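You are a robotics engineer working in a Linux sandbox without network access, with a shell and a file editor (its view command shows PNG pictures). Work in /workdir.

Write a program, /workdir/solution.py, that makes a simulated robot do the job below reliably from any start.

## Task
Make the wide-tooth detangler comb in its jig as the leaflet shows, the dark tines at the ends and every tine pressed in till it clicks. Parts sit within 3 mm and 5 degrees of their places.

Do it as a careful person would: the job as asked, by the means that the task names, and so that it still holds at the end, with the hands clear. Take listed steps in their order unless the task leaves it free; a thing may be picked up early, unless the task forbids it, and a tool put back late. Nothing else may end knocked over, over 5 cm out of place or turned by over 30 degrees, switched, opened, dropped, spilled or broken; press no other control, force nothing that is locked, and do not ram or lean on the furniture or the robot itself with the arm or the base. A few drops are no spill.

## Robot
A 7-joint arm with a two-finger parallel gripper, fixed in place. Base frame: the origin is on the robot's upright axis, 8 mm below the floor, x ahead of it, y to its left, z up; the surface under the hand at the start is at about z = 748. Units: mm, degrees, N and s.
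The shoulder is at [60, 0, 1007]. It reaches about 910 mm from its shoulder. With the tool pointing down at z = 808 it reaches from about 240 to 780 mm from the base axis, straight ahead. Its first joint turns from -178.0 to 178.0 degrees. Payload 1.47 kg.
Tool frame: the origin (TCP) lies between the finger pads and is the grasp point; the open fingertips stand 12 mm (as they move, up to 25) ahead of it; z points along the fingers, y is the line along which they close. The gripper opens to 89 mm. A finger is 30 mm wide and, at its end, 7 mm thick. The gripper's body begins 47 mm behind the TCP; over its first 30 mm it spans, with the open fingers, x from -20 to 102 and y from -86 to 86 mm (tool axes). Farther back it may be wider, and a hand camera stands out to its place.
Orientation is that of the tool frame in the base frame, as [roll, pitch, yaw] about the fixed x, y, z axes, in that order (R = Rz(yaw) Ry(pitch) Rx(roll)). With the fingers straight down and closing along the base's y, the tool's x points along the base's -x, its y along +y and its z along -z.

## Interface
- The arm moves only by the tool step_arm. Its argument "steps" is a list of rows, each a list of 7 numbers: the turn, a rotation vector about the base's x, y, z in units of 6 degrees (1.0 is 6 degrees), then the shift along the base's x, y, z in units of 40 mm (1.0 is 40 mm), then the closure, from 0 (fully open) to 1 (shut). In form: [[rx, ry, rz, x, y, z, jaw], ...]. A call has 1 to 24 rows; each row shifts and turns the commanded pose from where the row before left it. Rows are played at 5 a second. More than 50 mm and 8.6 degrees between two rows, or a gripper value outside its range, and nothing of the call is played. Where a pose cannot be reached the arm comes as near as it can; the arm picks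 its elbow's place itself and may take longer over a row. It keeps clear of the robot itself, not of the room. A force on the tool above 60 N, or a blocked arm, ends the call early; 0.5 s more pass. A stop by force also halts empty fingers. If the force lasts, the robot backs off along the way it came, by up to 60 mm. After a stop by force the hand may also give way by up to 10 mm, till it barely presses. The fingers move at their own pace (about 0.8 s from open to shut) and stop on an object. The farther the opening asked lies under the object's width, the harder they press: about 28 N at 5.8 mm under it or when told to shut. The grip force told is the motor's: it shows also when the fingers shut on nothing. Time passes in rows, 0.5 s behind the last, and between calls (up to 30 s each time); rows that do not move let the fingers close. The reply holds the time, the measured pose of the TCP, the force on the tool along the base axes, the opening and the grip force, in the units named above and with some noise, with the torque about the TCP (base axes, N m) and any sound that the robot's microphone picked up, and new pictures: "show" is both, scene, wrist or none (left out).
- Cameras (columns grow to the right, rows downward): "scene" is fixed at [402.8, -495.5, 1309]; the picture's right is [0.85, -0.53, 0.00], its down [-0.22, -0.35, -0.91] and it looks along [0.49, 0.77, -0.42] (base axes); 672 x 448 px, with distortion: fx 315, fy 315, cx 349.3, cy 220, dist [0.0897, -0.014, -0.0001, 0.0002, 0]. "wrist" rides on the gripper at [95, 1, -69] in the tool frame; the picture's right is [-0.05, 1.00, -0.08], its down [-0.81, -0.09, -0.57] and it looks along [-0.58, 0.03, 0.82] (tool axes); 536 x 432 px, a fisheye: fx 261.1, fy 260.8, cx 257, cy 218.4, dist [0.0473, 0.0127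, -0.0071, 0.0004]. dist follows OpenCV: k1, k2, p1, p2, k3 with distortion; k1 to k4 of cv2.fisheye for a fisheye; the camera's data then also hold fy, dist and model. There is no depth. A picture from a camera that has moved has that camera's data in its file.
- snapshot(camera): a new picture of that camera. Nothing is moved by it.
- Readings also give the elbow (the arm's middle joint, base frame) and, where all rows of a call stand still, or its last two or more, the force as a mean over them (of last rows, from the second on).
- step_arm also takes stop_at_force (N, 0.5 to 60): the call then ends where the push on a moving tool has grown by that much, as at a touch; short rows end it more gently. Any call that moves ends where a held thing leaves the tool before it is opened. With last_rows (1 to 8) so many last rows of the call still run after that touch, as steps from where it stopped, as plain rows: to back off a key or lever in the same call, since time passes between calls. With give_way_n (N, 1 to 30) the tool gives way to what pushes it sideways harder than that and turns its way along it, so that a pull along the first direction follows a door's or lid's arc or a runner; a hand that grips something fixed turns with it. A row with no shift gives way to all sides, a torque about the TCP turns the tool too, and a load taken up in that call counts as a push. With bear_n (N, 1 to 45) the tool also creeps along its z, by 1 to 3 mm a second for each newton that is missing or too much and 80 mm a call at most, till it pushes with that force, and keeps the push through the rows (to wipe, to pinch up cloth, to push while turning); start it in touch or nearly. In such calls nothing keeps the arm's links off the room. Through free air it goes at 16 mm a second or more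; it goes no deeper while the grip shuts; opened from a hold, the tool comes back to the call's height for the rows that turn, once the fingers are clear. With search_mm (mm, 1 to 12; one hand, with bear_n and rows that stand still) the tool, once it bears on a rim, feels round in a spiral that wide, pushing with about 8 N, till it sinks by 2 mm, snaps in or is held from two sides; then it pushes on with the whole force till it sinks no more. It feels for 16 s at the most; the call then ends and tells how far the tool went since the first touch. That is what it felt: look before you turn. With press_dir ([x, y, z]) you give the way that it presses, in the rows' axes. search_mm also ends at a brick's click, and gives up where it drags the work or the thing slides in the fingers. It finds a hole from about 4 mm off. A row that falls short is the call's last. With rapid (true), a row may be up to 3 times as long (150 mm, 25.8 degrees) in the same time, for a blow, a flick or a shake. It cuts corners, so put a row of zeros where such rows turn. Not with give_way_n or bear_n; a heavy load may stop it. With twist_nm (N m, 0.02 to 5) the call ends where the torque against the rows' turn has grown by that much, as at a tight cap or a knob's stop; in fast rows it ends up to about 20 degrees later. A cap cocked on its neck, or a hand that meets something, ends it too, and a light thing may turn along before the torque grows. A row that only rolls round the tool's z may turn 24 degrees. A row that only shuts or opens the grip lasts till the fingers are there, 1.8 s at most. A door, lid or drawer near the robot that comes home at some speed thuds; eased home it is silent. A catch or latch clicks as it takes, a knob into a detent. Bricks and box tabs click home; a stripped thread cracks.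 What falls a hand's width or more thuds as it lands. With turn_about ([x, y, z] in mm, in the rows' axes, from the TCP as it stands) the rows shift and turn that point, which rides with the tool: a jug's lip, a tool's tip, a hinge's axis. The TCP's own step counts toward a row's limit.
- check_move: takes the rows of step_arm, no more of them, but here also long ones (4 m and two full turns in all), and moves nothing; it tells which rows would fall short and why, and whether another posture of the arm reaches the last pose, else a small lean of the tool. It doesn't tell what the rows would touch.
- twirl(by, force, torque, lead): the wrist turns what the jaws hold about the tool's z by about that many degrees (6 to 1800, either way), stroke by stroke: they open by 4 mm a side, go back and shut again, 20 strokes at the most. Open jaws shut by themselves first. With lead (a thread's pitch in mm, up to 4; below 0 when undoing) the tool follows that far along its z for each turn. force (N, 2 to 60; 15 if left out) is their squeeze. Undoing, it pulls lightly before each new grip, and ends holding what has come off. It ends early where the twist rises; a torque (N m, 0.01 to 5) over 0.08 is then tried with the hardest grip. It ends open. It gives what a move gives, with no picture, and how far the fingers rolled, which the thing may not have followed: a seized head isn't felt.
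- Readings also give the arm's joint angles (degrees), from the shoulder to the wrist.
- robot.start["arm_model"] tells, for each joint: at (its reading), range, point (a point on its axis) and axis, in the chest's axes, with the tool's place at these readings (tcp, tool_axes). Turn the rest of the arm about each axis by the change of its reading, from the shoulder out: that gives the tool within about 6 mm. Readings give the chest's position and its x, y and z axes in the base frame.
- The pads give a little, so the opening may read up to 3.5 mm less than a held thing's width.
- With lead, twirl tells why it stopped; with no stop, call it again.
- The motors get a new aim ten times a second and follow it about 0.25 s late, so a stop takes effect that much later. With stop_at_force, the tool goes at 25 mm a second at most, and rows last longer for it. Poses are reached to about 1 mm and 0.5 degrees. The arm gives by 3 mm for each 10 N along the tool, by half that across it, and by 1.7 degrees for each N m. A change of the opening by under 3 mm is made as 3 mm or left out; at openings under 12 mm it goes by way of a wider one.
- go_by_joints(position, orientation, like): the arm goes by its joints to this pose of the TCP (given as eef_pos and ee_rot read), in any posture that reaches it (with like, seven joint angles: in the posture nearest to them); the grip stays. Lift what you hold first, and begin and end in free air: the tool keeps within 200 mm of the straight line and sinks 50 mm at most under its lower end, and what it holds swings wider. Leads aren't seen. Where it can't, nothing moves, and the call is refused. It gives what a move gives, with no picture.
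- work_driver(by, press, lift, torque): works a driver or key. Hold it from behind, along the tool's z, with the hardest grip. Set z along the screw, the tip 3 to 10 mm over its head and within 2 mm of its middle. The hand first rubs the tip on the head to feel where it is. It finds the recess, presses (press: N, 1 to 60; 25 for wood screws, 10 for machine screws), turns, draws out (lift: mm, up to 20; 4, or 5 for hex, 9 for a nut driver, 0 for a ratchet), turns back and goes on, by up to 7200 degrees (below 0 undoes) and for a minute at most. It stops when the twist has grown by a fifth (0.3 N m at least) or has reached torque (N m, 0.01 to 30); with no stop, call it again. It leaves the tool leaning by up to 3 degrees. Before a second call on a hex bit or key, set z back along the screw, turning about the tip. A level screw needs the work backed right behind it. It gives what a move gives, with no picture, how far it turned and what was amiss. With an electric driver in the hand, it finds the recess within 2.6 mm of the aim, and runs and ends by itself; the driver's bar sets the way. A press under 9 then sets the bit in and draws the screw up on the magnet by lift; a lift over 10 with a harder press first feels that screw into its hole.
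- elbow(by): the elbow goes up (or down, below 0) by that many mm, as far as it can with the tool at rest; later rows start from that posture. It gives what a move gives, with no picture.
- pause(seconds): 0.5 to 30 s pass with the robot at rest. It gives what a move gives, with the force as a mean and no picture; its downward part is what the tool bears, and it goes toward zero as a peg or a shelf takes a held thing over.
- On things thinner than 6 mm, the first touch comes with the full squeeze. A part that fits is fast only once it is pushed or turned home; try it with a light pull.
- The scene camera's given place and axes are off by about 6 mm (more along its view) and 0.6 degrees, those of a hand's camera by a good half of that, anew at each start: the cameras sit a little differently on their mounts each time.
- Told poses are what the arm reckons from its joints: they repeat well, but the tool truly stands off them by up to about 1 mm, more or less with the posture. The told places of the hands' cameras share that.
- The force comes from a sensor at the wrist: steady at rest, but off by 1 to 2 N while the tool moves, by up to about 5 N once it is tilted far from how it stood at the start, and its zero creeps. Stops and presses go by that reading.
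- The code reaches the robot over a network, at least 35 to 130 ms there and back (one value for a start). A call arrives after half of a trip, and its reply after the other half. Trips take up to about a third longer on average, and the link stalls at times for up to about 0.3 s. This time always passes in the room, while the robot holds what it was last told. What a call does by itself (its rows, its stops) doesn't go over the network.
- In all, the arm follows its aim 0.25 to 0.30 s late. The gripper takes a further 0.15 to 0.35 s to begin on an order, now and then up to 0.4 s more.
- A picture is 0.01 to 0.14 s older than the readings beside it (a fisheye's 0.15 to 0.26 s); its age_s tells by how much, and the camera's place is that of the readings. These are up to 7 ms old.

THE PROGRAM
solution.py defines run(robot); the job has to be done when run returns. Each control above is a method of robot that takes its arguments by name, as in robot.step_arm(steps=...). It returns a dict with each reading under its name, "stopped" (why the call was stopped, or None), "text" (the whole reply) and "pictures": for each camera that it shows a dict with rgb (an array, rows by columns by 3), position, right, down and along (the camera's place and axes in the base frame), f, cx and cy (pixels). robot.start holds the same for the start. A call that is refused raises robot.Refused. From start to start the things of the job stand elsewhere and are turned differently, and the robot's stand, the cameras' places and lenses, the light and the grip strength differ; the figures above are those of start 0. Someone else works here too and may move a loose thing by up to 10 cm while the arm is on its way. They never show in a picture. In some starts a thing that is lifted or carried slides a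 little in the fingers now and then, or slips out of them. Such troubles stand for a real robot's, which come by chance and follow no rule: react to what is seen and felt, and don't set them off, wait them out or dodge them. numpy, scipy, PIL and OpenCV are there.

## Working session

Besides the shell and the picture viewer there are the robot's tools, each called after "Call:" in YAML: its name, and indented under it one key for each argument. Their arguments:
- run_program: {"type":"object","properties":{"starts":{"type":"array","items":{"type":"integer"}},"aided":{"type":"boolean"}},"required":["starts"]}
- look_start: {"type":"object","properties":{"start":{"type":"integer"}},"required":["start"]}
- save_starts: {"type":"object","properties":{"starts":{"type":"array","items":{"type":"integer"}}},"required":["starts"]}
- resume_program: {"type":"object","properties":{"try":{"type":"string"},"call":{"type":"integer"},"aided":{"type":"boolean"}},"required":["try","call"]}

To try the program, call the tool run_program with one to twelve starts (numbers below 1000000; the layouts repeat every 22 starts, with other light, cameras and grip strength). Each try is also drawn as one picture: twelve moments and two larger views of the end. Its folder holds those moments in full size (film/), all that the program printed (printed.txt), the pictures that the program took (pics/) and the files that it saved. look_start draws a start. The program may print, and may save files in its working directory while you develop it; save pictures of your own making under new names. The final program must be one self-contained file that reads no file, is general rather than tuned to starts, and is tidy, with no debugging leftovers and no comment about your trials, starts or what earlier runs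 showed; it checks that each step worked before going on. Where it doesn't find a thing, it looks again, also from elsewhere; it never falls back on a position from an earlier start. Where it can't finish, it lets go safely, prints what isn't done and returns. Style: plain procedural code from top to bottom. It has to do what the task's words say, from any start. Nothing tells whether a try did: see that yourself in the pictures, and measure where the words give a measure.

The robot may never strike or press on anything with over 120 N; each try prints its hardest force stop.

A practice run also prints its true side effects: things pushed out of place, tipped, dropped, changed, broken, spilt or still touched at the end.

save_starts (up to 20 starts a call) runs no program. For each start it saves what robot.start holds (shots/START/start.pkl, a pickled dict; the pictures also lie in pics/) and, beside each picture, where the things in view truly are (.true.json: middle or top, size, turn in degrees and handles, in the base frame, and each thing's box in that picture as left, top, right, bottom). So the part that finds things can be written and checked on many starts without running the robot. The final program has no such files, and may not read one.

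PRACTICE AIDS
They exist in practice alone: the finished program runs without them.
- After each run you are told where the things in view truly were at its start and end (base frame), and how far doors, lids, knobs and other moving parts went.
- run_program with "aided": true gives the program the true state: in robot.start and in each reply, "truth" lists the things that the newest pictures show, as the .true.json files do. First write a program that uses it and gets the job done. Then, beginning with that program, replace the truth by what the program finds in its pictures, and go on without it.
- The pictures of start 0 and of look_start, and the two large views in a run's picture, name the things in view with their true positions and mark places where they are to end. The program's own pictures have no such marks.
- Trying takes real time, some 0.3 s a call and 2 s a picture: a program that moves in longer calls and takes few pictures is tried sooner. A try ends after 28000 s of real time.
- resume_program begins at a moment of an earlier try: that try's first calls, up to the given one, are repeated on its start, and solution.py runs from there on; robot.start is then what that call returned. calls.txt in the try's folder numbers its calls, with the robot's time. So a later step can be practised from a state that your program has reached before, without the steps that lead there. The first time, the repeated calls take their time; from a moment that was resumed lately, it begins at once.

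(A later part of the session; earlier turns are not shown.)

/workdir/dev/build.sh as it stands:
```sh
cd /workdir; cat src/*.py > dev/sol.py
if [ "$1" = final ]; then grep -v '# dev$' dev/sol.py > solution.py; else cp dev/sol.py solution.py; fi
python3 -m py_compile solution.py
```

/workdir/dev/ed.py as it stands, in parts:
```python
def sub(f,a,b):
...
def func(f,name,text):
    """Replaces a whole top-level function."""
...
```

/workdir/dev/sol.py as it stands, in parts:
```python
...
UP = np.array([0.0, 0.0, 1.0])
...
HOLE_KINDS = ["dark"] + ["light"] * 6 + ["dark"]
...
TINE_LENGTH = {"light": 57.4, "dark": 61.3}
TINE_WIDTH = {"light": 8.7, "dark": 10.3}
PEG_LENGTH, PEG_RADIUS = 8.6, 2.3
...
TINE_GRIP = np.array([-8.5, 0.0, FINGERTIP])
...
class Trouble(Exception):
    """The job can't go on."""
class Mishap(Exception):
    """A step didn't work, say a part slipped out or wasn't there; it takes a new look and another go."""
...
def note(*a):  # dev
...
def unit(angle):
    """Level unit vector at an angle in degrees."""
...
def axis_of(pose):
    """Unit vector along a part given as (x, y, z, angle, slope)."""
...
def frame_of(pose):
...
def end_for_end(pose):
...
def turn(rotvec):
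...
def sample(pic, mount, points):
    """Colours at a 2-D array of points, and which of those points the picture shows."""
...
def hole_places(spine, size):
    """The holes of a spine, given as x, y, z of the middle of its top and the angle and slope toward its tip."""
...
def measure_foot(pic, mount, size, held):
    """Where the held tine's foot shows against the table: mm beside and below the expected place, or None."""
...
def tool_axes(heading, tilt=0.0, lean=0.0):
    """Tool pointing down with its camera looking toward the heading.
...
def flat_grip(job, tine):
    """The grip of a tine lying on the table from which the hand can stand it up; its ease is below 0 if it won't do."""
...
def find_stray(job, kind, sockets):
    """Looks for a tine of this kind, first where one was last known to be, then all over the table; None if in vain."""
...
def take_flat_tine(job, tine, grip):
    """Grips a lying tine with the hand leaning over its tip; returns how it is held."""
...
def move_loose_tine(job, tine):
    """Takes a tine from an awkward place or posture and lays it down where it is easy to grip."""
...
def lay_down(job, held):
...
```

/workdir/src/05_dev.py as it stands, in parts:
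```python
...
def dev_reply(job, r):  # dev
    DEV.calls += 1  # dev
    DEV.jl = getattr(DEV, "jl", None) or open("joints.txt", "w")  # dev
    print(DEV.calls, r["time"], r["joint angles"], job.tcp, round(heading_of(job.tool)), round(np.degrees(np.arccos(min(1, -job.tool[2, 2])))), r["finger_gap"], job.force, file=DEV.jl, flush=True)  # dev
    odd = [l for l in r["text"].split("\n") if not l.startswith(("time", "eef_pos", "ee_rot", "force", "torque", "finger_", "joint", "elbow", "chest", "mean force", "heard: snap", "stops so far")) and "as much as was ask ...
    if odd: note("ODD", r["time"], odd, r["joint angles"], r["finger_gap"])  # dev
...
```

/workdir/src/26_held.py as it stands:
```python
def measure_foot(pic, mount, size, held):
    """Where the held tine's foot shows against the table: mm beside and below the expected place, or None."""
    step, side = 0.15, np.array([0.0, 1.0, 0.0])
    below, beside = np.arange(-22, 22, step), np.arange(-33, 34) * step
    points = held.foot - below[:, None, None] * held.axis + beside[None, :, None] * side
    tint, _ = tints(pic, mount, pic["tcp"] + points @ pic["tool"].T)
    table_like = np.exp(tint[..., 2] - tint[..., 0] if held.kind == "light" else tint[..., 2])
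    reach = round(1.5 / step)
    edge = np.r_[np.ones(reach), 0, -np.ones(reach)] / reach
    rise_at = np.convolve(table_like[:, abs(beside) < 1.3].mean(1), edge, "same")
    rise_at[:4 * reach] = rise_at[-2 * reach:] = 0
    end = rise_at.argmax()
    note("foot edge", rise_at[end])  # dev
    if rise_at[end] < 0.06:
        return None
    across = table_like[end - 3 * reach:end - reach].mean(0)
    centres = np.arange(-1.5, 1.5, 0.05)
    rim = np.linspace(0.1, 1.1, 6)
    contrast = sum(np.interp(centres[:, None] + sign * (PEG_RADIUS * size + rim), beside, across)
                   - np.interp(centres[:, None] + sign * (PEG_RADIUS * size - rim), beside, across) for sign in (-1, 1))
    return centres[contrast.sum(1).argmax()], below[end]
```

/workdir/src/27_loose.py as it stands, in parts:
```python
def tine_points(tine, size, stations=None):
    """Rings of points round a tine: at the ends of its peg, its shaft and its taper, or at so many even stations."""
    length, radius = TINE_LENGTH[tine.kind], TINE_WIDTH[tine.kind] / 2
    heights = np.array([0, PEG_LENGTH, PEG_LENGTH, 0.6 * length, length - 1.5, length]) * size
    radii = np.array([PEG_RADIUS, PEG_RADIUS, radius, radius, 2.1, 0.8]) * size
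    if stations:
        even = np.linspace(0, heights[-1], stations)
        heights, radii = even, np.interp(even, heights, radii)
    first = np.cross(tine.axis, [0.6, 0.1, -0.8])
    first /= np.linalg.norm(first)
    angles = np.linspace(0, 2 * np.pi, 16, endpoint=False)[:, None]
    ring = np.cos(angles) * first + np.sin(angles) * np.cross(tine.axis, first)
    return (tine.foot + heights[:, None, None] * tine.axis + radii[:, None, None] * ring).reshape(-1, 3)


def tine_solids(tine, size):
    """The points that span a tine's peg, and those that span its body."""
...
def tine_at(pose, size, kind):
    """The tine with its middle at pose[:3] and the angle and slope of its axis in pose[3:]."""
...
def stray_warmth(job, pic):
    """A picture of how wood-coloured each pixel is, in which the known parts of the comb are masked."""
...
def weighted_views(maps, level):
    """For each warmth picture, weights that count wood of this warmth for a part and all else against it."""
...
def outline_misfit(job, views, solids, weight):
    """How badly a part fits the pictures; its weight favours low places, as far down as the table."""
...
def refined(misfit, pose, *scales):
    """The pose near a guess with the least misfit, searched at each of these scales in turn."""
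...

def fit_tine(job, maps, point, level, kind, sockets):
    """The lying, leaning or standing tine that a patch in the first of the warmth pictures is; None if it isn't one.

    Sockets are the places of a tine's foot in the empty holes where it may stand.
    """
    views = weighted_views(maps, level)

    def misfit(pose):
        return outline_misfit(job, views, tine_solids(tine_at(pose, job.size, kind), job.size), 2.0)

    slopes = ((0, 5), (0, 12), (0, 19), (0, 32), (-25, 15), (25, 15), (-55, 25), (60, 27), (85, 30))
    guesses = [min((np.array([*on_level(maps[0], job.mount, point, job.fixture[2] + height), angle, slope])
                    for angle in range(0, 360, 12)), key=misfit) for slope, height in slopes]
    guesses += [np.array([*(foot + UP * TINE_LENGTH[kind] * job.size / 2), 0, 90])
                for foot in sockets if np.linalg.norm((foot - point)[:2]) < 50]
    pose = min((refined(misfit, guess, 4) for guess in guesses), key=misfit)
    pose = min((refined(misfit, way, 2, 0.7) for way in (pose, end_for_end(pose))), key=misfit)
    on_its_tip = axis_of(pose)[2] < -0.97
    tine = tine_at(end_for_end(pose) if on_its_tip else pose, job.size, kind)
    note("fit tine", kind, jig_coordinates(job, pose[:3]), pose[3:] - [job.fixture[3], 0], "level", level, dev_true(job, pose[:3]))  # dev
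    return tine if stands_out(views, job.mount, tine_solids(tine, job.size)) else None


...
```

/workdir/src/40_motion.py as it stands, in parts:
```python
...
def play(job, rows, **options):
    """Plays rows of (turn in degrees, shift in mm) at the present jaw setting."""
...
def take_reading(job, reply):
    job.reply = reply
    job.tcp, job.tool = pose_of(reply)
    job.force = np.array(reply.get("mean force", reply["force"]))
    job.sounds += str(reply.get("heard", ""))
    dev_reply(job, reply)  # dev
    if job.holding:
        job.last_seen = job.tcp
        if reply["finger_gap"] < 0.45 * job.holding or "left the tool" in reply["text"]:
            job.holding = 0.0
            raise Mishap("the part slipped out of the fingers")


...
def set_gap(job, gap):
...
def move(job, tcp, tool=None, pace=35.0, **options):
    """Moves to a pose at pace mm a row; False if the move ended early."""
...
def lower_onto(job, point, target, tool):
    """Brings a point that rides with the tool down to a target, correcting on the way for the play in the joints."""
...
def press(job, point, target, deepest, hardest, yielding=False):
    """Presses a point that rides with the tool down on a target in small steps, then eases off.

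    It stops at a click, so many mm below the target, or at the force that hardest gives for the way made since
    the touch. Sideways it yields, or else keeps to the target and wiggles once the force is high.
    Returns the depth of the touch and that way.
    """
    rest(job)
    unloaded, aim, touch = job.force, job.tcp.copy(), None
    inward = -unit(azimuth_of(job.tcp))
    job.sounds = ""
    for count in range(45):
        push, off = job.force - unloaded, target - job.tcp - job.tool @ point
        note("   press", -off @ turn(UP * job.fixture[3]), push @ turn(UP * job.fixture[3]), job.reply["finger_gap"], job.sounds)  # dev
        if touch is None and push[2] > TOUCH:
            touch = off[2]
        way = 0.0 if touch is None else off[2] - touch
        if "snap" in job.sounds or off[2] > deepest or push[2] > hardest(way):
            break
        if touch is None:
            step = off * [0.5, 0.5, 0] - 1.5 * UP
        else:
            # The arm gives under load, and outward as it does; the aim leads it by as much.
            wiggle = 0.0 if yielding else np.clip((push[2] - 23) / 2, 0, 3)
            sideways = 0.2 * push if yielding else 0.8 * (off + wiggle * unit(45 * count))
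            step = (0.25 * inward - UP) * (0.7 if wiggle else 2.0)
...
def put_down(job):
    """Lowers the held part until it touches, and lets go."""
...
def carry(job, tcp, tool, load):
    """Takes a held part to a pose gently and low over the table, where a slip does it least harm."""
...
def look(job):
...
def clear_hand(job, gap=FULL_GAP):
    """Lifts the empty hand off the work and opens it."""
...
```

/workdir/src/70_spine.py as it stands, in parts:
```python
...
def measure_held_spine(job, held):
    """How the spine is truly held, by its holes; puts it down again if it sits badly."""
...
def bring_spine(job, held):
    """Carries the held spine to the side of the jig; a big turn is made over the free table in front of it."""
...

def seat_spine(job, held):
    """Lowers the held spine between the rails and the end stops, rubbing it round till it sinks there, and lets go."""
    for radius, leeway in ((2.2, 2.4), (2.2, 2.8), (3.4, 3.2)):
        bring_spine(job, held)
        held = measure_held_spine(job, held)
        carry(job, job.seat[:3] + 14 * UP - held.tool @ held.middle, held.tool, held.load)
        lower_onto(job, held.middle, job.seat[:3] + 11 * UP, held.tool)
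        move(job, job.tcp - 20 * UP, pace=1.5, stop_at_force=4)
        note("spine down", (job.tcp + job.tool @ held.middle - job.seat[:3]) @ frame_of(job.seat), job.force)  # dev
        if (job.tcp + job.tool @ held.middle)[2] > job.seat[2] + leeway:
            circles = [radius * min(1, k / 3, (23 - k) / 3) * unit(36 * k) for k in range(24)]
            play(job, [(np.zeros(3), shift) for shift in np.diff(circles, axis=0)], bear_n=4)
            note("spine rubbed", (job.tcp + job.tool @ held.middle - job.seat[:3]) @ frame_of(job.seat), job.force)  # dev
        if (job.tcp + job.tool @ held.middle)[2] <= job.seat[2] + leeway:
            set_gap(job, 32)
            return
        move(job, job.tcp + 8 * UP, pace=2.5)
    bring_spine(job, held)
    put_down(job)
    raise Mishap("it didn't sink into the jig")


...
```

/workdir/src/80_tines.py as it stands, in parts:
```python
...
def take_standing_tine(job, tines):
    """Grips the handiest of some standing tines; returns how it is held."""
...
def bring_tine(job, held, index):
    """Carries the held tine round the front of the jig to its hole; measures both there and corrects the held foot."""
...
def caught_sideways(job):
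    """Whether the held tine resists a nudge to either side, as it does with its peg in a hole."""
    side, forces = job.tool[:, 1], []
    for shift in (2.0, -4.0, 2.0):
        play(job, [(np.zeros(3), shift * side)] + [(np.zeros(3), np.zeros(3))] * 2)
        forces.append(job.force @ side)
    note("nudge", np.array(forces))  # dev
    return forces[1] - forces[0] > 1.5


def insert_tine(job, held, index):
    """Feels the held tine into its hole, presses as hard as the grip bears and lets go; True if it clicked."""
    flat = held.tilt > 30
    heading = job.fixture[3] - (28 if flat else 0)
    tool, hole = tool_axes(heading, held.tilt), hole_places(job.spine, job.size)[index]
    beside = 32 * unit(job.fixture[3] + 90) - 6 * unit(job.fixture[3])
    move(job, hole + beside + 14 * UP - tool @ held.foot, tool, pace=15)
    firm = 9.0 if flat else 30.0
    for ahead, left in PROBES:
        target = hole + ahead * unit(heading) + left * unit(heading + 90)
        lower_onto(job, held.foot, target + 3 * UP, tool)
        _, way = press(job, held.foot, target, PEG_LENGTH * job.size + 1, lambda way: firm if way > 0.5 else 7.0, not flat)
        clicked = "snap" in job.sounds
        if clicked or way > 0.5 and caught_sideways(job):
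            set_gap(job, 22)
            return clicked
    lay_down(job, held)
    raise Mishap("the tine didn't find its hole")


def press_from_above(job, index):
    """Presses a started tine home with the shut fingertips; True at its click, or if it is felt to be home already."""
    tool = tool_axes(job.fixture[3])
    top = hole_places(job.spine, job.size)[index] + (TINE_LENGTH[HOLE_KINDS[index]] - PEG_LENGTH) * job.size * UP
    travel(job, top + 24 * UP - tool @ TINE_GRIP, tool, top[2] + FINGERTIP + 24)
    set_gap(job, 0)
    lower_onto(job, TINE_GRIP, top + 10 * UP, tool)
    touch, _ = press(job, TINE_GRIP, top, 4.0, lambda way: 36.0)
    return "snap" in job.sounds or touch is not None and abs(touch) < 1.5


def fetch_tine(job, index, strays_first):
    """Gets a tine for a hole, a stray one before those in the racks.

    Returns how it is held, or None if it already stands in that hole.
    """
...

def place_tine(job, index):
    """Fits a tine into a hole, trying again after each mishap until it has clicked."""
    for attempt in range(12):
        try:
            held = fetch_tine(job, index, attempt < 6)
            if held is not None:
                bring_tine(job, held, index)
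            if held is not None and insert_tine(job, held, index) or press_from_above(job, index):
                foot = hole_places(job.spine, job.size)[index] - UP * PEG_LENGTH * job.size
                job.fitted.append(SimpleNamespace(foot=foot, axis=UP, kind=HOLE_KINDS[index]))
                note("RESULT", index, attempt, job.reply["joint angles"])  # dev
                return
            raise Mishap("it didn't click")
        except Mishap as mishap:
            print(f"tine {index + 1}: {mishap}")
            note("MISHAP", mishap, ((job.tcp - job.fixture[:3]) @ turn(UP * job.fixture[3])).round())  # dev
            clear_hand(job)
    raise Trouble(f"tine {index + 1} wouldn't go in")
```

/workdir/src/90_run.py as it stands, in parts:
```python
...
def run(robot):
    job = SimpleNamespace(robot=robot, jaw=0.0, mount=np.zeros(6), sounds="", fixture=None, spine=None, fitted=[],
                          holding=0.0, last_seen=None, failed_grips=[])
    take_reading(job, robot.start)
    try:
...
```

View /workdir/dev/m.png

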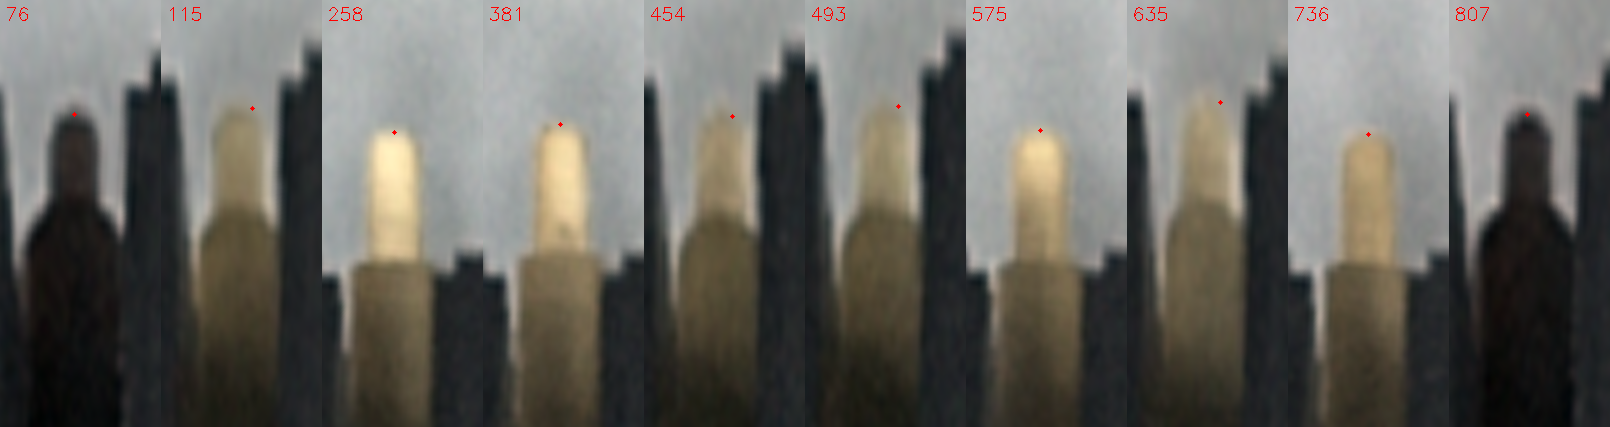

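```bash
cd /workdir && cat dev/ed.py && cat > dev/e1.py <<'EOF'
import sys; sys.path.insert(0,'dev'); from ed import *
sub('src/26_held.py','''    table_like = np.exp(tint[..., 2] - tint[..., 0] if held.kind == "light" else tint[..., 2])
''','''    table_like = np.exp(np.minimum(tint[..., 2] - tint[..., 0] if held.kind == "light" else tint[..., 2], 0))
''')
func('src/27_loose.py','tine_points','''def tine_profile(kind, stations=None):
    """Heights and radii of a tine: at the ends of its peg, its shaft and its taper, or at so many even stations."""
    length, radius = TINE_LENGTH[kind], TINE_WIDTH[kind] / 2
    heights = np.array([0, PEG_LENGTH, PEG_LENGTH, 0.52 * length, length - 1.5, length])
    radii = np.array([PEG_RADIUS, PEG_RADIUS, radius, radius, 0.52 * radius, 0.8])
    if stations is None:
        return heights, radii
    even = np.linspace(0, length, stations)
    return even, np.interp(even, heights, radii)


def tine_points(tine, size, stations=None):
    """Rings of points round a tine, at the heights of its profile."""
    heights, radii = np.array(tine_profile(tine.kind, stations)) * size
    first = np.cross(tine.axis, [0.6, 0.1, -0.8])
    first /= np.linalg.norm(first)
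    angles = np.linspace(0, 2 * np.pi, 16, endpoint=False)[:, None]
    ring = np.cos(angles) * first + np.sin(angles) * np.cross(tine.axis, first)
    return (tine.foot + heights[:, None, None] * tine.axis + radii[:, None, None] * ring).reshape(-1, 3)
''')
sub('src/27_loose.py','''def fit_tine(job, maps''','''def taper_match(job, maps, tine):
    """How well a tine's width along its length goes with that in the warmth pictures; it tells the peg from the tip."""
    heights, radii = np.array(tine_profile(tine.kind, 60))[:, 3:-3] * job.size
    match = 0.0
    for pic in maps:
        side = np.cross(tine.axis, tine.foot - pic["position"])
        across = np.arange(-7.5, 7.6, 0.5)[None, :, None] * side / np.linalg.norm(side)
        level, shown = sample(pic, job.mount, tine.foot + heights[:, None, None] * tine.axis + across)
        whole = shown.all(1)
        widths, expected = np.maximum(level[whole], 0).sum(1), radii[whole]
        if whole.sum() > 10:
            match += whole.mean() * np.cov(widths, expected)[0, 1] / (widths.std() * expected.std() + 0.05)
    return match


def fit_tine(job, maps''')
sub('src/27_loose.py','''    pose = min((refined(misfit, way, 2, 0.7) for way in (pose, end_for_end(pose))), key=misfit)
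    on_its_tip = axis_of(pose)[2] < -0.97
    tine = tine_at(end_for_end(pose) if on_its_tip else pose, job.size, kind)
''','''    ways = [refined(misfit, way, 2, 0.7) for way in (pose, end_for_end(pose))]
    pose = max(ways, key=lambda way: taper_match(job, maps, tine_at(way, job.size, kind)))
    note("taper", np.array([taper_match(job, maps, tine_at(way, job.size, kind)) for way in ways]))  # dev
    on_its_tip = axis_of(pose)[2] < -0.97
    tine = tine_at(end_for_end(pose) if on_its_tip else pose, job.size, kind)
''')
EOF
python3 dev/e1.py && sh dev/build.sh && cat > dev/t_taper.py <<'EOF'
import sys,pickle,numpy as np,cv2
sys.path.insert(0,'/workdir/dev'); import sol; from sol import *
sol.note=lambda *a:None
S=pickle.load(open('dev/strays.pkl','rb')); D=[]
for o in S:
    j=SimpleNamespace(**o['job']); maps=[stray_warmth(j,p) for p in o['pics']]; views=weighted_views(maps,o['level'])
    mf=lambda pose: outline_misfit(j,views,tine_solids(tine_at(pose,j.size,o['kind']),j.size),2.0)
    ways=[refined(mf,w,2,.7) for w in (o['pose'],end_for_end(o['pose']))]
    m=[taper_match(j,maps,tine_at(w,j.size,o['kind'])) for w in ways]; f=mf(ways[1])-mf(ways[0])
    free=abs(o['pose'][4])<4 and o['loc'][2]<7 and o['loc'][1]>45 and abs(o['loc'][0])<140
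    if free: D.append(abs(m[0]-m[1]))
    if abs(m[0]-m[1])<0.4 or m[1]>m[0] or (f>0)!=(m[0]>m[1]): print(o['name'],o['kind'],o['loc'].round(),round(o['pose'][4]),np.round(m,2),round(f),'FREE'*int(free))
print(np.percentile(D,[0,1,5,50,100]))
EOF
time python3 dev/t_taper.py
```

```text
def sub(f,a,b):
    s=open('/workdir/src/'+f).read(); assert s.count(a)==1,(f,a,s.count(a)); open('/workdir/src/'+f,'w').write(s.replace(a,b))
def func(f,name,text):
    """Replaces a whole top-level function."""
    s=open('/workdir/src/'+f).read(); a=s.index('def '+name+'(')
    b=s.find('\n\n\n',a)
    open('/workdir/src/'+f,'w').write(s[:a]+(text.strip('\n')+'\n\n\n' if text else '')+(s[b+3:] if b>0 else ''))Traceback (most recent call last):
  File "/workdir/dev/e1.py", line 2, in <module>
    sub('src/26_held.py','''    table_like = np.exp(tint[..., 2] - tint[..., 0] if held.kind == "light" else tint[..., 2])
    ~~~^^^^^^^^^^^^^^^^^^^^^^^^^^^^^^^^^^^^^^^^^^^^^^^^^^^^^^^^^^^^^^^^^^^^^^^^^^^^^^^^^^^^^^^^^^^^^^^^^^^^^^^^^^^^^^^^^^^
    ''','''    table_like = np.exp(np.minimum(tint[..., 2] - tint[..., 0] if held.kind == "light" else tint[..., 2], 0))
    ^^^^^^^^^^^^^^^^^^^^^^^^^^^^^^^^^^^^^^^^^^^^^^^^^^^^^^^^^^^^^^^^^^^^^^^^^^^^^^^^^^^^^^^^^^^^^^^^^^^^^^^^^^^^^^^^^^^^
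    ''')
    ^^^^
  File "/workdir/dev/ed.py", line 2, in sub
    s=open('/workdir/src/'+f).read(); assert s.count(a)==1,(f,a,s.count(a)); open('/workdir/src/'+f,'w').write(s.replace(a,b))
      ~~~~^^^^^^^^^^^^^^^^^^^
FileNotFoundError: [Errno 2] No such file or directory: '/workdir/src/src/26_held.py'
python3.13: can't open file '/workdir/dev/t_taper.py': [Errno 2] No such file or directory

real	0m0.014s
user	0m0.013s
sys	0m0.000s
```

```bash
cd /workdir && cat > dev/t_foot2.py <<'EOF'
import sys,pickle,numpy as np,re,glob
sys.path.insert(0,'/workdir/dev'); import sol; from sol import *
sol.note=lambda *a:None
for d in sorted(glob.glob('runs/029*')+glob.glob('runs/036*')+glob.glob('runs/026*')):
  O,N=[],[]
  for l in open(f'{d}/log.txt'):
    m=re.match(r'\[(\d+)\] foot \[([^\]]*)\].* ([\d.]+) \[([^\]]*)\]$',l.strip())
    if not m: continue
    p,j=pickle.load(open('%s/p%03d.pkl'%(d,int(m[1])),'rb')); foot=np.array(list(map(float,m[4].split()))); axis=tool_axes(0,float(m[3])-20)[2]
    s=measure_foot(p,j['mount'],j['size'],SimpleNamespace(foot=foot,axis=axis,kind=HOLE_KINDS[len(j['fitted'])]))
    O.append(list(map(float,m[2].split()))); N.append(s or (np.nan,np.nan))
  if O: O,N=np.array(O),np.array(N); print(d[5:],len(O),'old',O.mean(0).round(2),O.std(0).round(2),'new',N.mean(0).round(2),N.std(0).round(2))
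EOF
python3 dev/t_foot2.py
```

```text
026_start1 8 old [0.14 2.34] [0.32 0.52] new [0.14 2.34] [0.32 0.52]
026_start12 8 old [0.17 1.92] [0.18 0.28] new [0.17 1.94] [0.18 0.3 ]
026_start17 8 old [-0.01  2.  ] [0.16 0.73] new [-0.01  2.  ] [0.16 0.73]
026_start18 8 old [0.68 1.01] [0.18 0.4 ] new [0.68 1.02] [0.19 0.43]
026_start19 8 old [0.18 1.87] [0.22 0.39] new [0.17 1.87] [0.21 0.39]
026_start20 5 old [0.11 1.25] [0.37 0.41] new [0.12 1.25] [0.38 0.41]
026_start21 8 old [0.1  0.82] [0.24 0.59] new [0.09 0.82] [0.23 0.59]
026_start8 8 old [-0.29  1.17] [0.22 0.63] new [-0.28  1.17] [0.23 0.63]
029_start22 11 old [-0.23  1.32] [0.18 0.52] new [-0.23  1.32] [0.18 0.52]
029_start24 9 old [0.34 2.  ] [0.23 0.95] new [0.34 2.  ] [0.23 0.95]
029_start25 10 old [0.15 1.19] [0.18 0.37] new [0.15 1.19] [0.19 0.37]
029_start26 5 old [-0.09  1.28] [0.19 0.79] new [-0.09  1.25] [0.19 0.8 ]
029_start27 9 old [-0.03  0.53] [0.29 0.52] new [-0.03  0.55] [0.29 0.54]
029_start42 5 old [0.25 1.34] [0.32 0.83] new [0.25 1.34] [0.32 0.83]
036_start28 7 old [0.09 1.14] [0.27 0.63] new [0.09 1.14] [0.27 0.63]
036_start29 8 old [0.45 1.25] [0.19 0.5 ] new [0.45 1.25] [0.19 0.5 ]
036_start30 8 old [-0.03  1.01] [0.15 0.38] new [-0.04  1.01] [0.15 0.38]
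036_start32 8 old [0.31 1.53] [0.14 0.53] new [0.31 1.53] [0.14 0.53]
036_start33 8 old [-0.28  2.24] [0.13 0.61] new [-0.28  2.22] [0.13 0.61]
036_start34 8 old [-0.1   1.92] [0.23 0.32] new [-0.1   1.92] [0.23 0.32]
036_start35 8 old [0.5  1.59] [0.26 0.64] new [0.5  1.57] [0.26 0.61]
036_start36 10 old [0.22 1.1 ] [0.8  0.81] new [0.22 1.11] [0.8  0.83]
036_start37 8 old [-0.34  1.16] [0.3  0.69] new [-0.33  1.16] [0.28 0.69]
036_start45 8 old [0.28 1.59] [0.13 0.7 ] new [0.28 1.59] [0.13 0.7 ]
```

```bash
cd /workdir && sed -i "s#'src/#'#" dev/e1.py && python3 dev/e1.py && sh dev/build.sh; cat > dev/t_taper.py <<'EOF'
import sys,pickle,numpy as np,cv2
sys.path.insert(0,'/workdir/dev'); import sol; from sol import *
sol.note=lambda *a:None
S=pickle.load(open('dev/strays.pkl','rb')); D=[]
for o in S:
    j=SimpleNamespace(**o['job']); maps=[stray_warmth(j,p) for p in o['pics']]; views=weighted_views(maps,o['level'])
    mf=lambda pose: outline_misfit(j,views,tine_solids(tine_at(pose,j.size,o['kind']),j.size),2.0)
    ways=[refined(mf,w,2,.7) for w in (o['pose'],end_for_end(o['pose']))]
    m=[taper_match(j,maps,tine_at(w,j.size,o['kind'])) for w in ways]; f=mf(ways[1])-mf(ways[0])
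    free=abs(o['pose'][4])<4 and o['loc'][2]<7 and o['loc'][1]>45 and abs(o['loc'][0])<140
    if free: D.append(abs(m[0]-m[1]))
    if abs(m[0]-m[1])<0.4 or m[1]>m[0] or (f>0)!=(m[0]>m[1]): print(o['name'],o['kind'],o['loc'].round(),round(o['pose'][4]),np.round(m,2),round(f),'FREE'*int(free))
print(np.percentile(D,[0,1,5,50,100]))
EOF
time python3 dev/t_taper.py; python3 dev/t_foot2.py | tail -12
```

```text
026_start20:240 light [129.  57.  29.] -89 [2.04 2.58] 44 
026_start20:282 light [60. 73.  4.] 0 [1.47 2.47] -6 FREE
029_start24:101 dark [-200.   21.   35.] -90 [1.94 2.04] 46 
029_start24:1339 light [76. 34.  5.] 1 [1.39 1.53] 39 
029_start24:1350 light [77. 34.  5.] 0 [1.39 2.19] 11 
029_start26:396 light [86. 30.  5.] -1 [2.15 1.76] 49 
029_start26:478 light [86. 30.  5.] -1 [1.6  1.21] 48 
029_start26:494 light [86. 30.  5.] -1 [1.66 1.4 ] 46 
029_start26:510 light [86. 30.  5.] -2 [1.65 1.37] 50 
029_start26:526 light [86. 30.  6.] -2 [1.61 1.27] 47 
029_start26:542 light [86. 30.  5.] -1 [1.7  1.39] 48 
029_start26:558 light [86. 30.  5.] -2 [1.68 1.33] 55 
029_start26:644 light [86. 30.  6.] -2 [1.29 0.9 ] 50 
029_start26:660 light [86. 30.  5.] -1 [1.65 1.28] 48 
029_start26:676 light [86. 30.  6.] -1 [1.61 1.34] 44 
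029_start26:701 light [86. 30.  6.] -2 [1.61 1.23] 57 
029_start26:840 light [86. 30.  5.] -1 [1.59 1.23] 52 
029_start26:856 light [86. 30.  5.] -2 [1.64 1.26] 47 
029_start26:872 light [86. 30.  5.] -2 [1.57 1.29] 47 
029_start26:904 light [86. 30.  5.] -2 [1.59 1.25] 51 
029_start26:920 light [86. 30.  5.] -2 [1.58 1.28] 48 
029_start26:945 light [86. 30.  6.] -2 [1.58 1.34] 47 
029_start26:995 light [86. 30.  5.] -2 [1.59 1.21] 51 
029_start26:1036 light [86. 30.  6.] -2 [1.61 1.21] 50 
029_start26:1061 light [86. 30.  5.] -2 [1.61 1.23] 54 
029_start27:293 light [-160.   53.   30.] -89 [2.13 2.29] 55 
029_start27:330 light [-160.   52.   30.] -89 [2.05 2.45] 54 
029_start27:370 light [-98.  55.   5.] -1 [2.06 2.73] -3 FREE
029_start27:559 light [39. 60.  5.] -1 [1.5  2.33] 2 FREE
029_start27:600 light [61. 75.  4.] 0 [1.47 2.59] -9 FREE
029_start42:120 light [200.  61.  32.] -89 [2.04 2.6 ] 57 
036_start28:345 light [52. 83.  5.] 0 [2.01 2.69] -5 FREE
036_start28:464 light [ 1.  2. 47.] -93 [0.  0.2] 52 
036_start28:518 light [ 0.  1. 48.] -85 [0.37 0.49] 59 
036_start28:570 light [ 0.  2. 48.] -86 [0.19 0.47] 58 
036_start28:621 light [ 0.  3. 47.] -89 [0.42 0.48] 55 
036_start28:672 light [ 1.  2. 47.] -94 [0.   0.45] 52 
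036_start28:725 light [ 1.  3. 47.] -86 [0.37 0.52] 57 
036_start28:777 light [ 1.  2. 47.] -94 [0.12 0.39] 56 
036_start28:828 light [ 2.  1. 47.] -96 [0. 0.] 51 
036_start28:879 light [ 2.  3. 47.] -90 [0.  0.2] 58 
036_start28:930 light [ 2.  2. 47.] -92 [0. 0.] 51 
036_start30:322 light [ 60. 111.   4.] 0 [2.01 2.69] -5 FREE
036_start30:362 light [45. 47.  4.] 0 [2.   2.71] -5 FREE
036_start30:407 light [61. 77.  4.] 0 [2.03 2.66] -3 FREE
[0.52 0.59 0.66 0.87 1.48]
029_start27 9 old [-0.03  0.53] [0.29 0.52] new [-0.03  0.55] [0.29 0.54]
029_start42 5 old [0.25 1.34] [0.32 0.83] new [0.25 1.31] [0.32 0.79]
036_start28 7 old [0.09 1.14] [0.27 0.63] new [0.09 1.14] [0.27 0.63]
036_start29 8 old [0.45 1.25] [0.19 0.5 ] new [0.45 1.25] [0.19 0.5 ]
036_start30 8 old [-0.03  1.01] [0.15 0.38] new [-0.04  1.01] [0.15 0.38]
036_start32 8 old [0.31 1.53] [0.14 0.53] new [0.31 1.53] [0.14 0.53]
036_start33 8 old [-0.28  2.24] [0.13 0.61] new [-0.28  2.22] [0.13 0.61]
036_start34 8 old [-0.1   1.92] [0.23 0.32] new [-0.1   1.92] [0.23 0.32]
036_start35 8 old [0.5  1.59] [0.26 0.64] new [0.5  1.57] [0.26 0.61]
036_start36 10 old [0.22 1.1 ] [0.8  0.81] new [-0.26  1.1 ] [0.3  0.85]
036_start37 8 old [-0.34  1.16] [0.3  0.69] new [-0.33  1.16] [0.28 0.69]
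036_start45 8 old [0.28 1.59] [0.13 0.7 ] new [0.28 1.57] [0.13 0.7 ]
real	0m47.221s
user	0m46.984s
sys	0m1.296s
```

```bash
cd /workdir && cat > dev/e2.py <<'EOF'
import sys; sys.path.insert(0,'dev'); from ed import *
sub('40_motion.py','''    job.sounds += str(reply.get("heard", ""))
''','''    job.clicked |= "snap" in str(reply.get("heard", ""))
''')
sub('40_motion.py','''    job.sounds = ""
    for count in range(45):''','''    for count in range(50):''')
sub('40_motion.py','''job.reply["finger_gap"], job.sounds)  # dev''','''job.reply["finger_gap"], "snap" * job.clicked)  # dev''')
sub('40_motion.py','''if "snap" in job.sounds or off[2]''','''if job.clicked or off[2]''')
sub('90_run.py','sounds=""','clicked=False')
sub('05_dev.py','"heard: snap", ','')
sub('80_tines.py','''presses as hard as the grip bears and lets go; True if it clicked."""''','''presses till it clicks or as hard as the grip bears, and lets go."""''')
sub('80_tines.py','''    firm = 9.0 if flat else 30.0
''','''    firm, job.clicked = 9.0 if flat else 30.0, False
''')
sub('80_tines.py','''        clicked = "snap" in job.sounds
        if clicked or way > 0.5 and caught_sideways(job):
            set_gap(job, 22)
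            return clicked
''','''        if job.clicked or way > 0.5 and caught_sideways(job):
            set_gap(job, 22)
            return
''')
sub('80_tines.py','''    return forces[1] - forces[0] > 1.5
''','''    return forces[1] - forces[0] > 1.5 or job.clicked
''')
sub('80_tines.py','''with the shut fingertips; True at its click, or if it is felt to be home already."""''','''with the shut fingertips."""''')
sub('80_tines.py','''    touch, _ = press(job, TINE_GRIP, top, 4.0, lambda way: 36.0)
    return "snap" in job.sounds or touch is not None and abs(touch) < 1.5
''','''    press(job, TINE_GRIP, top, 4.0, lambda _: 42.0)
    if not job.clicked:
        raise Mishap("it didn't click")
''')
func('80_tines.py','fetch_tine','''def fetch_tine(job, index, attempt):
    """Gets a tine for a hole, at first a stray one rather than one from the racks.

    Returns how it is held, or None if it already stands in that hole. One that stands there and won't click
    is taken out and laid down for a new look.
    """
    kind = HOLE_KINDS[index]
    racked = [tine for tine in job.racked if tine.kind == kind]
    started = hole_places(job.spine, job.size)[index] - 4 * UP
    sockets = [started] + [slot for slot in job.slots if all(np.any(tine.foot != slot) for tine in job.racked)]
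    astray = len(racked) < HOLE_KINDS[index:].count(kind) and (attempt < 6 or not racked)
    for _ in range(4):
        tine = find_stray(job, kind, sockets) if astray else None
        if tine is None:
            if not racked:
                raise Trouble(f"no {kind} tine was found")
            return take_standing_tine(job, racked)
        job.last_seen = tine.foot + 30 * tine.axis
        if tine.axis[2] > 0.97:
            socket = min(sockets, key=lambda foot: np.linalg.norm((foot - tine.foot)[:2]))
            if np.linalg.norm((socket - tine.foot)[:2]) > 6:
                socket = np.array([*job.last_seen[:2], tine.foot[2]])
            if socket is started and job.presses < 2:
                return None
            held = take_standing_tine(job, [SimpleNamespace(foot=socket, axis=UP, kind=kind)])
            if socket is not started:
                return held
            lay_down(job, held)
        else:
            grip = flat_grip(job, tine)
            note("flat ease", grip.ease)  # dev
            if grip.ease > 0 and all(np.linalg.norm(grip.tcp - place) > 6 for place in job.failed_grips):
                job.failed_grips.append(grip.tcp)
                return take_flat_tine(job, tine, grip)
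            move_loose_tine(job, tine)
        clear_hand(job)
    raise Mishap("the stray tine won't stay where it is laid")
''')
func('80_tines.py','place_tine','''def place_tine(job, index):
    """Fits a tine into a hole, trying again after each mishap until it has clicked."""
    for attempt in range(12):
        job.clicked = False
        try:
            held = fetch_tine(job, index, attempt)
            if held is not None:
                bring_tine(job, held, index)
                insert_tine(job, held, index)
            if not job.clicked:
                press_from_above(job, index)
        except Mishap as mishap:
            print(f"tine {index + 1}: {mishap}")
            note("MISHAP", mishap, ((job.tcp - job.fixture[:3]) @ turn(UP * job.fixture[3])).round())  # dev
            clear_hand(job)
        else:
            foot = hole_places(job.spine, job.size)[index] - UP * PEG_LENGTH * job.size
            job.fitted.append(SimpleNamespace(foot=foot, axis=UP, kind=HOLE_KINDS[index]))
            note("RESULT", index, attempt, job.reply["joint angles"])  # dev
            return
    raise Trouble(f"tine {index + 1} wouldn't go in")
''')
sub('80_tines.py','''    firm, job.clicked = 9.0 if flat else 30.0, False
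''','''    firm = 9.0 if flat else 30.0
    job.clicked, job.presses = False, 0
''')
sub('80_tines.py','''    if not job.clicked:
        raise Mishap("it didn't click")
''','''    if not job.clicked:
        job.presses += 1
        raise Mishap("it didn't click")
''')
sub('90_run.py','failed_grips=[])','failed_grips=[], presses=0)')
func('70_spine.py','seat_spine','''def seat_spine(job, held):
    """Lowers the held spine between the rails and the end stops, rubbing it round till it sinks there, and lets go."""
    for radius in (2.2, 2.8, 3.4):
        bring_spine(job, held)
        held = measure_held_spine(job, held)
        carry(job, job.seat[:3] + 14 * UP - held.tool @ held.middle, held.tool, held.load)
        lower_onto(job, held.middle, job.seat[:3] + 11 * UP, held.tool)
        move(job, job.tcp - 20 * UP, pace=1.5, stop_at_force=4)
        note("spine down", (job.tcp + job.tool @ held.middle - job.seat[:3]) @ frame_of(job.seat), job.force)  # dev
        if (job.tcp + job.tool @ held.middle)[2] > job.seat[2] + 2.4:
            circles = [radius * min(1, k / 3, (23 - k) / 3) * unit(36 * k) for k in range(24)]
            play(job, [(np.zeros(3), shift) for shift in np.diff(circles, axis=0)], bear_n=4)
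            note("spine rubbed", (job.tcp + job.tool @ held.middle - job.seat[:3]) @ frame_of(job.seat), job.force)  # dev
        if (job.tcp + job.tool @ held.middle)[2] < job.seat[2] + 4.2:
            set_gap(job, 32)
            return
        move(job, job.tcp + 8 * UP, pace=2.5)
    bring_spine(job, held)
    put_down(job)
    raise Mishap("it didn't sink into the jig")
''')
EOF
python3 dev/e2.py && sh dev/build.sh && cat dev/exp.py dev/x_next.py
```

```text
"""Builds solution.py = library + a job state from a pickle + an experiment body."""
import sys,pickle,base64
def build(body, pkls):
    states=[pickle.load(open(f,'rb')) for f in pkls]
    blob=base64.b64encode(pickle.dumps([(p['tcp'],j) for p,j in states])).decode()
    src=open('dev/sol.py').read()+f'''

import base64
def run(robot):
    S=pickle.loads(base64.b64decode("{blob}"))
    j=min(S,key=lambda s:np.linalg.norm(s[0]-robot.start["eef_pos"]))[1]
    job=SimpleNamespace(robot=robot,**j)
    for k,v in dict(failed_grips=[],holding=False,spine=job.seat,last_seen=job.seat[:3],clicks=0).items():
        if getattr(job,k,None) is None: setattr(job,k,v)
    take_reading(job,robot.start)
    experiment(job)
'''+open(body).read()
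    open('solution.py','w').write(src)
if __name__=='__main__': build(sys.argv[1],sys.argv[2:])
def experiment(job):
    job.holding=0; job.failed_grips=[]; clear_hand(job)
    try: place_tine(job,len(job.fitted))
    except Trouble as t: print('TROUBLE',t)
    clear_hand(job); look(job)
```

```bash
cd /workdir && sed -i 's/clicks=0/clicked=False,presses=0/' dev/exp.py && python3 dev/exp.py dev/x_next.py runs/036_start28/p457.pkl
```

```text
(no output)
```

Call:
resume_program:
  try: "036_start28"
  call: 452
  aided: true

```text
start 28: the program ran to its end; ended at 1058 s after 317 calls; force stops 0; side effects: none; picture: runs/037_start28/film.png
truly, at the start (base frame, mm): comb spine middle [448.0, 184.0, 745.0], turned 133.0 degrees; end tine middle [642.0, 475.0, 772.0], turned -88.0 degrees; comb tine middle [517.0, 471.0, 770.0], turned -88.0 degrees; comb tine middle [559.0, 472.0, 770.0], turned -88.0 degrees; comb tine middle [600.0, 473.0, 770.0], turned -88.0 degrees; comb tine middle [530.0, 71.0, 770.0], turned -88.0 degrees; comb tine middle [614.0, 74.0, 770.0], turned -88.0 degrees; comb tine middle [656.0, 75.0, 770.0], turned -88.0 degrees; end tine middle [572.0, 72.0, 772.0], turned -88.0 degrees; dial middle [-85.0, 351.0, 892.0], turned to 0.0 degrees (shut 0.0, open 355.0); utensil pot middle [-75.0, 451.0, 883.0], turned -60.0 degrees; kitchen timer middle [-85.0, 351.0, 861.0], turned -114.0 degrees
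truly, at the end (base frame, mm): comb spine middle [586.0, 272.0, 753.0], turned -88.0 degrees; end tine middle [642.0, 475.0, 772.0], turned -88.0 degrees; comb tine middle [585.0, 305.0, 783.0], turned -10.0 degrees; comb tine middle [586.0, 290.0, 783.0], turned -9.0 degrees; comb tine middle [195.0, 260.0, 739.0], turned 8.0 degrees; comb tine middle [584.0, 350.0, 784.0], turned -88.0 degrees; comb tine middle [585.0, 320.0, 783.0], turned -88.0 degrees; comb tine middle [584.0, 335.0, 783.0], turned -128.0 degrees; end tine middle [583.0, 365.0, 785.0], turned -178.0 degrees; comb leaflet middle [844.0, 267.0, 876.0], turned -88.0 degrees; lavender roller bottle middle [619.0, -17.0, 767.0], turned -66.0 degrees
truly, parts that move: dial turns from 0 (shut) to 355 (open) degrees: 0 at the start, 0 to 0 on the way, 0 at the end
tine 7: it didn't click
tine 7: it didn't click
tine 7: the part slipped out of the fingers
TROUBLE no light tine was found
```

```bash
cd /workdir && python3 dev/mis.py 037_start28 | cut -c1-170 | head -70; sed -n '125,140p' runs/037_start28/joints.txt
```

```text
== 037_start28
[5] stray? [ 2. 0. 24.] 
[12] taper [0. 0.] 
[12] fit tine light [ 4.99 -2.03 4.49] [2.66 0. ] level 0.44 ([-7.56, -8.46, 45.03]), 0, -9.0) 
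[12] contrast 0.88 [0. 0.] 
[12] taper [0. 0.21] 
[12] fit tine light [ 1.62 2.4 49.31] [180.52 88.87] level 0.47 ([0.33, 1.75, 2.21]), 176, 147.0) 
[12] contrast 1.19 [229. 285.] 
   press z 2.3..1.4 F 42 xy [2.75, 2.68] 
[59] MISHAP it didn't click [ -4. 4. 105.] 
[64] stray? [ 2. 0. 24.] 
[71] taper [0. 0.] 
[71] fit tine light [26.43 9.95 22.56] [-14.56 -47.17] level 0.41 ([-9.94, 4.47, 26.96]), 0, -10.0) 
[71] contrast 0.84 [ 81. 111.] 
[71] taper [0. 0.2] 
[71] fit tine light [ 2.97 2.33 48.65] [133.08 87.59] level 0.46 ([1.22, 1.16, 1.87]), 175, 149.0) 
[71] contrast 1.2 [218. 261.] 
   press z 1.8..0.7 F 42 xy [0.17, -2.58] 
[115] MISHAP it didn't click [ -6. -1. 105.] 
[120] stray? [ 2. 0. 24.] 
[127] taper [0. 0.] 
[127] fit tine light [ 2.82 1.69 47.26] [-39.11 -88.14] level 0.44 ([0.92, 1.35, 3.26]), 177, 151.0) 
[127] contrast 1.14 [209. 233.] 
[127] TAKE light [586.11 276.19 757.39] cost 20.82 heading 0.0 tilt 0.0 
[136] gap 9.0 9.06 [-0.17 0.22 0.28] 27.8 
[148] stray? [ 3. 78. 5.] 
[155] taper [2.69 1.95] 
[155] fit tine light [ 1.83 77.82 4.83] [207.72 0.07] level 0.4 ([0.98, 0.14, 0.69]), 90, -150.0) 
[155] contrast 1.48 [ 909. 1278.] 
[155] flat ease -8.63 
[155] loose grip 9.09 (0, 23, 21, 0, 0, 3.3, 4.5) 
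   press z -0.5..-0.5 F 4 xy [0.34, -0.14] 
[180] gap 9.0 9.06 [-0.15 -0.03 0.57] 27.8 
[193] stray? [ 1. 73. 5.] 
[201] taper [2.64 2.09] 
[201] fit tine light [ 1.64 74.56 4.5 ] [47.93 -0.53] level 0.41 ([1.34, 1.27, 0.02]), 90, 50.0) 
[201] contrast 1.44 [ 914. 1331.] 
[201] flat ease 13.62 
   press z -0.1..-0.1 F 5 xy [-0.56, -0.09] 
[224] ground 0.74 
[225] gap 9.0 9.06 [-1.26 -0.34 1.97] 27.9 
[229] foot [0. 1.1] ([-0.76, -0.32, -1.14]), 58, 29.0) 58.0 [ 6.96 0. 45.26] 
[230] MISHAP the part slipped out of the fingers [-17. 43. 80.] 
[235] stray? [-315. -48. 5.] 
[242] taper [0.83 0.23] 
[242] fit tine light [-286.73 -18.07 47.17] [ 55.09 -67.34] level 0.44 ([ -82.76, -291.95, 2.36]), 0, -9.0) 
[242] contrast 0.76 [408. 861.] 
[249] stray? [-278. -57. 5.] 
[256] taper [-1.01 0.66] 
[256] fit tine light [-288. -17.48 48.06] [ 80.19 -67.91] level 0.41 ([-102.4 , -286.97, 1.47]), 0, -9.0) 
[256] contrast 0.67 [329. 875.] 
[256] taper [ 0.5 -0.68] 
[256] fit tine light [-284.87 -21.35 47.06] [ 13.68 -72.16] level 0.42 ([ -97.61, -285.59, 2.47]), 0, -9.0) 
[256] contrast 0.78 [337. 861.] 
[256] stray? [-397. -86. 5.] 
[264] taper [1.37 0.84] 
[264] fit tine light [-408.14 -83.38 23.48] [-60.07 33.13] level 0.7 ([ -7.7 , -432.33, 26.04]), 0, -9.0) 
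[264] contrast 0.46 [ 571. 1063.] 
[264] taper [0.22 0.54] 
[264] fit tine light [-406.31 -77.03 23.58] [155.05 46.61] level 0.6 ([ -13.52, -429.22, 25.95]), 0, -9.0) 
[264] contrast 0.47 [567. 873.] 
[264] taper [ 1.41 -0.32] 
[264] fit tine light [-407.11 -83.31 28.25] [154.42 114.33] level 0.92 ([ -7.55, -431.31, 21.27]), 0, -9.0) 
[264] contrast 0.5 [436. 892.] 
[264] stray? [-335. 138. 5.] 
[271] taper [2.21 2.18] 
[271] fit tine light [-338.16 142.57 20.47] [ 48.43 -41.59] level 0.9 ([-221.24, -311.51, 29.05]), 0, -9.0) 
[271] contrast 0.6 [ 600. 1029.] 
[271] taper [2.61 2.23] 
[271] fit tine light [-335.8 143.13 14.09] [ 66.03 -24.86] level 1.02 ([-221.24, -309.09, 35.44]), 0, -9.0) 
124 729.4 [33.4, 29.3, -11.0, 84.7, 9.6, 68.6, 57.4] [598.3 265.8 922.6] -217 4 88.9 [-0.1 -0.2  0.2]
125 730.4 [33.5, 29.3, -11.0, 84.8, 9.6, 68.6, 57.6] [598.1 265.9 922.5] -218 4 88.9 [ 0.   -0.12  0.22]
126 733.6 [27.6, 38.8, 3.6, 68.4, -5.5, 80.2, -21.1] [602.8 297.6 921.3] -127 8 88.9 [-0.1  0.   0.4]
127 734.6 [27.7, 38.8, 3.6, 68.4, -5.4, 80.2, -20.9] [602.6 297.7 921.2] -127 8 88.9 [0.01 0.03 0.52]
128 740.1 [42.0, 28.5, -18.4, 94.1, 10.5, 59.1, 108.3] [585.3 267.1 883.2] -268 0 21.8 [ 0.  -0.2  0.5]
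129 741.1 [41.8, 30.9, -18.0, 95.2, 10.9, 55.6, 108.0] [587.1 267.6 854.8] -268 0 22.2 [-0.1 -0.2  0.4]
130 743.5 [42.6, 34.8, -18.5, 97.3, 13.5, 50.2, 106.4] [585.8 267.7 810.1] -268 0 21.8 [ 0.2 -0.1  0.4]
131 744.3 [42.4, 34.7, -18.3, 97.5, 14.0, 49.9, 106.4] [585.8 267.7 810. ] -268 0 21.8 [ 0.1 -0.3  0.3]
132 745.1 [42.5, 35.3, -18.3, 97.3, 13.6, 49.6, 106.3] [586.4 268.1 805.4] -268 0 22.2 [ 0.2 -0.3  0.3]
133 745.9 [42.4, 35.5, -18.3, 97.4, 13.7, 49.4, 106.2] [586.2 267.7 803.6] -268 0 22.2 [-0.1 -0.1  0.2]
134 746.7 [42.2, 35.5, -18.1, 97.6, 14.3, 49.1, 106.2] [586.4 267.6 802.3] -268 0 21.8 [0.  0.  0.3]
135 747.5 [42.1, 35.9, -18.0, 97.5, 14.4, 48.7, 106.1] [586.9 267.7 799.3] -268 0 21.8 [-0.3  0.   0.5]
136 748.9 [42.2, 35.8, -18.1, 97.7, 14.2, 48.4, 106.1] [587.1 267.5 799.3] -268 0 9.0 [-0.17  0.22  0.28]
137 750.1 [42.4, 34.6, -18.5, 97.5, 13.7, 49.9, 106.4] [587.2 267.3 811.6] -268 0 9.0 [0.1 0.  0.2]
138 751.1 [42.9, 31.6, -19.2, 96.1, 12.3, 54.2, 107.2] [586.9 267.3 846. ] -268 0 9.0 [ 0.3 -0.1  0.3]
139 753.4 [75.2, 36.7, -30.3, 102.7, -34.4, 67.1, 127.4] [509.4 274.4 846. ] -240 52 9.0 [-1.1  0.3  1.9]
```

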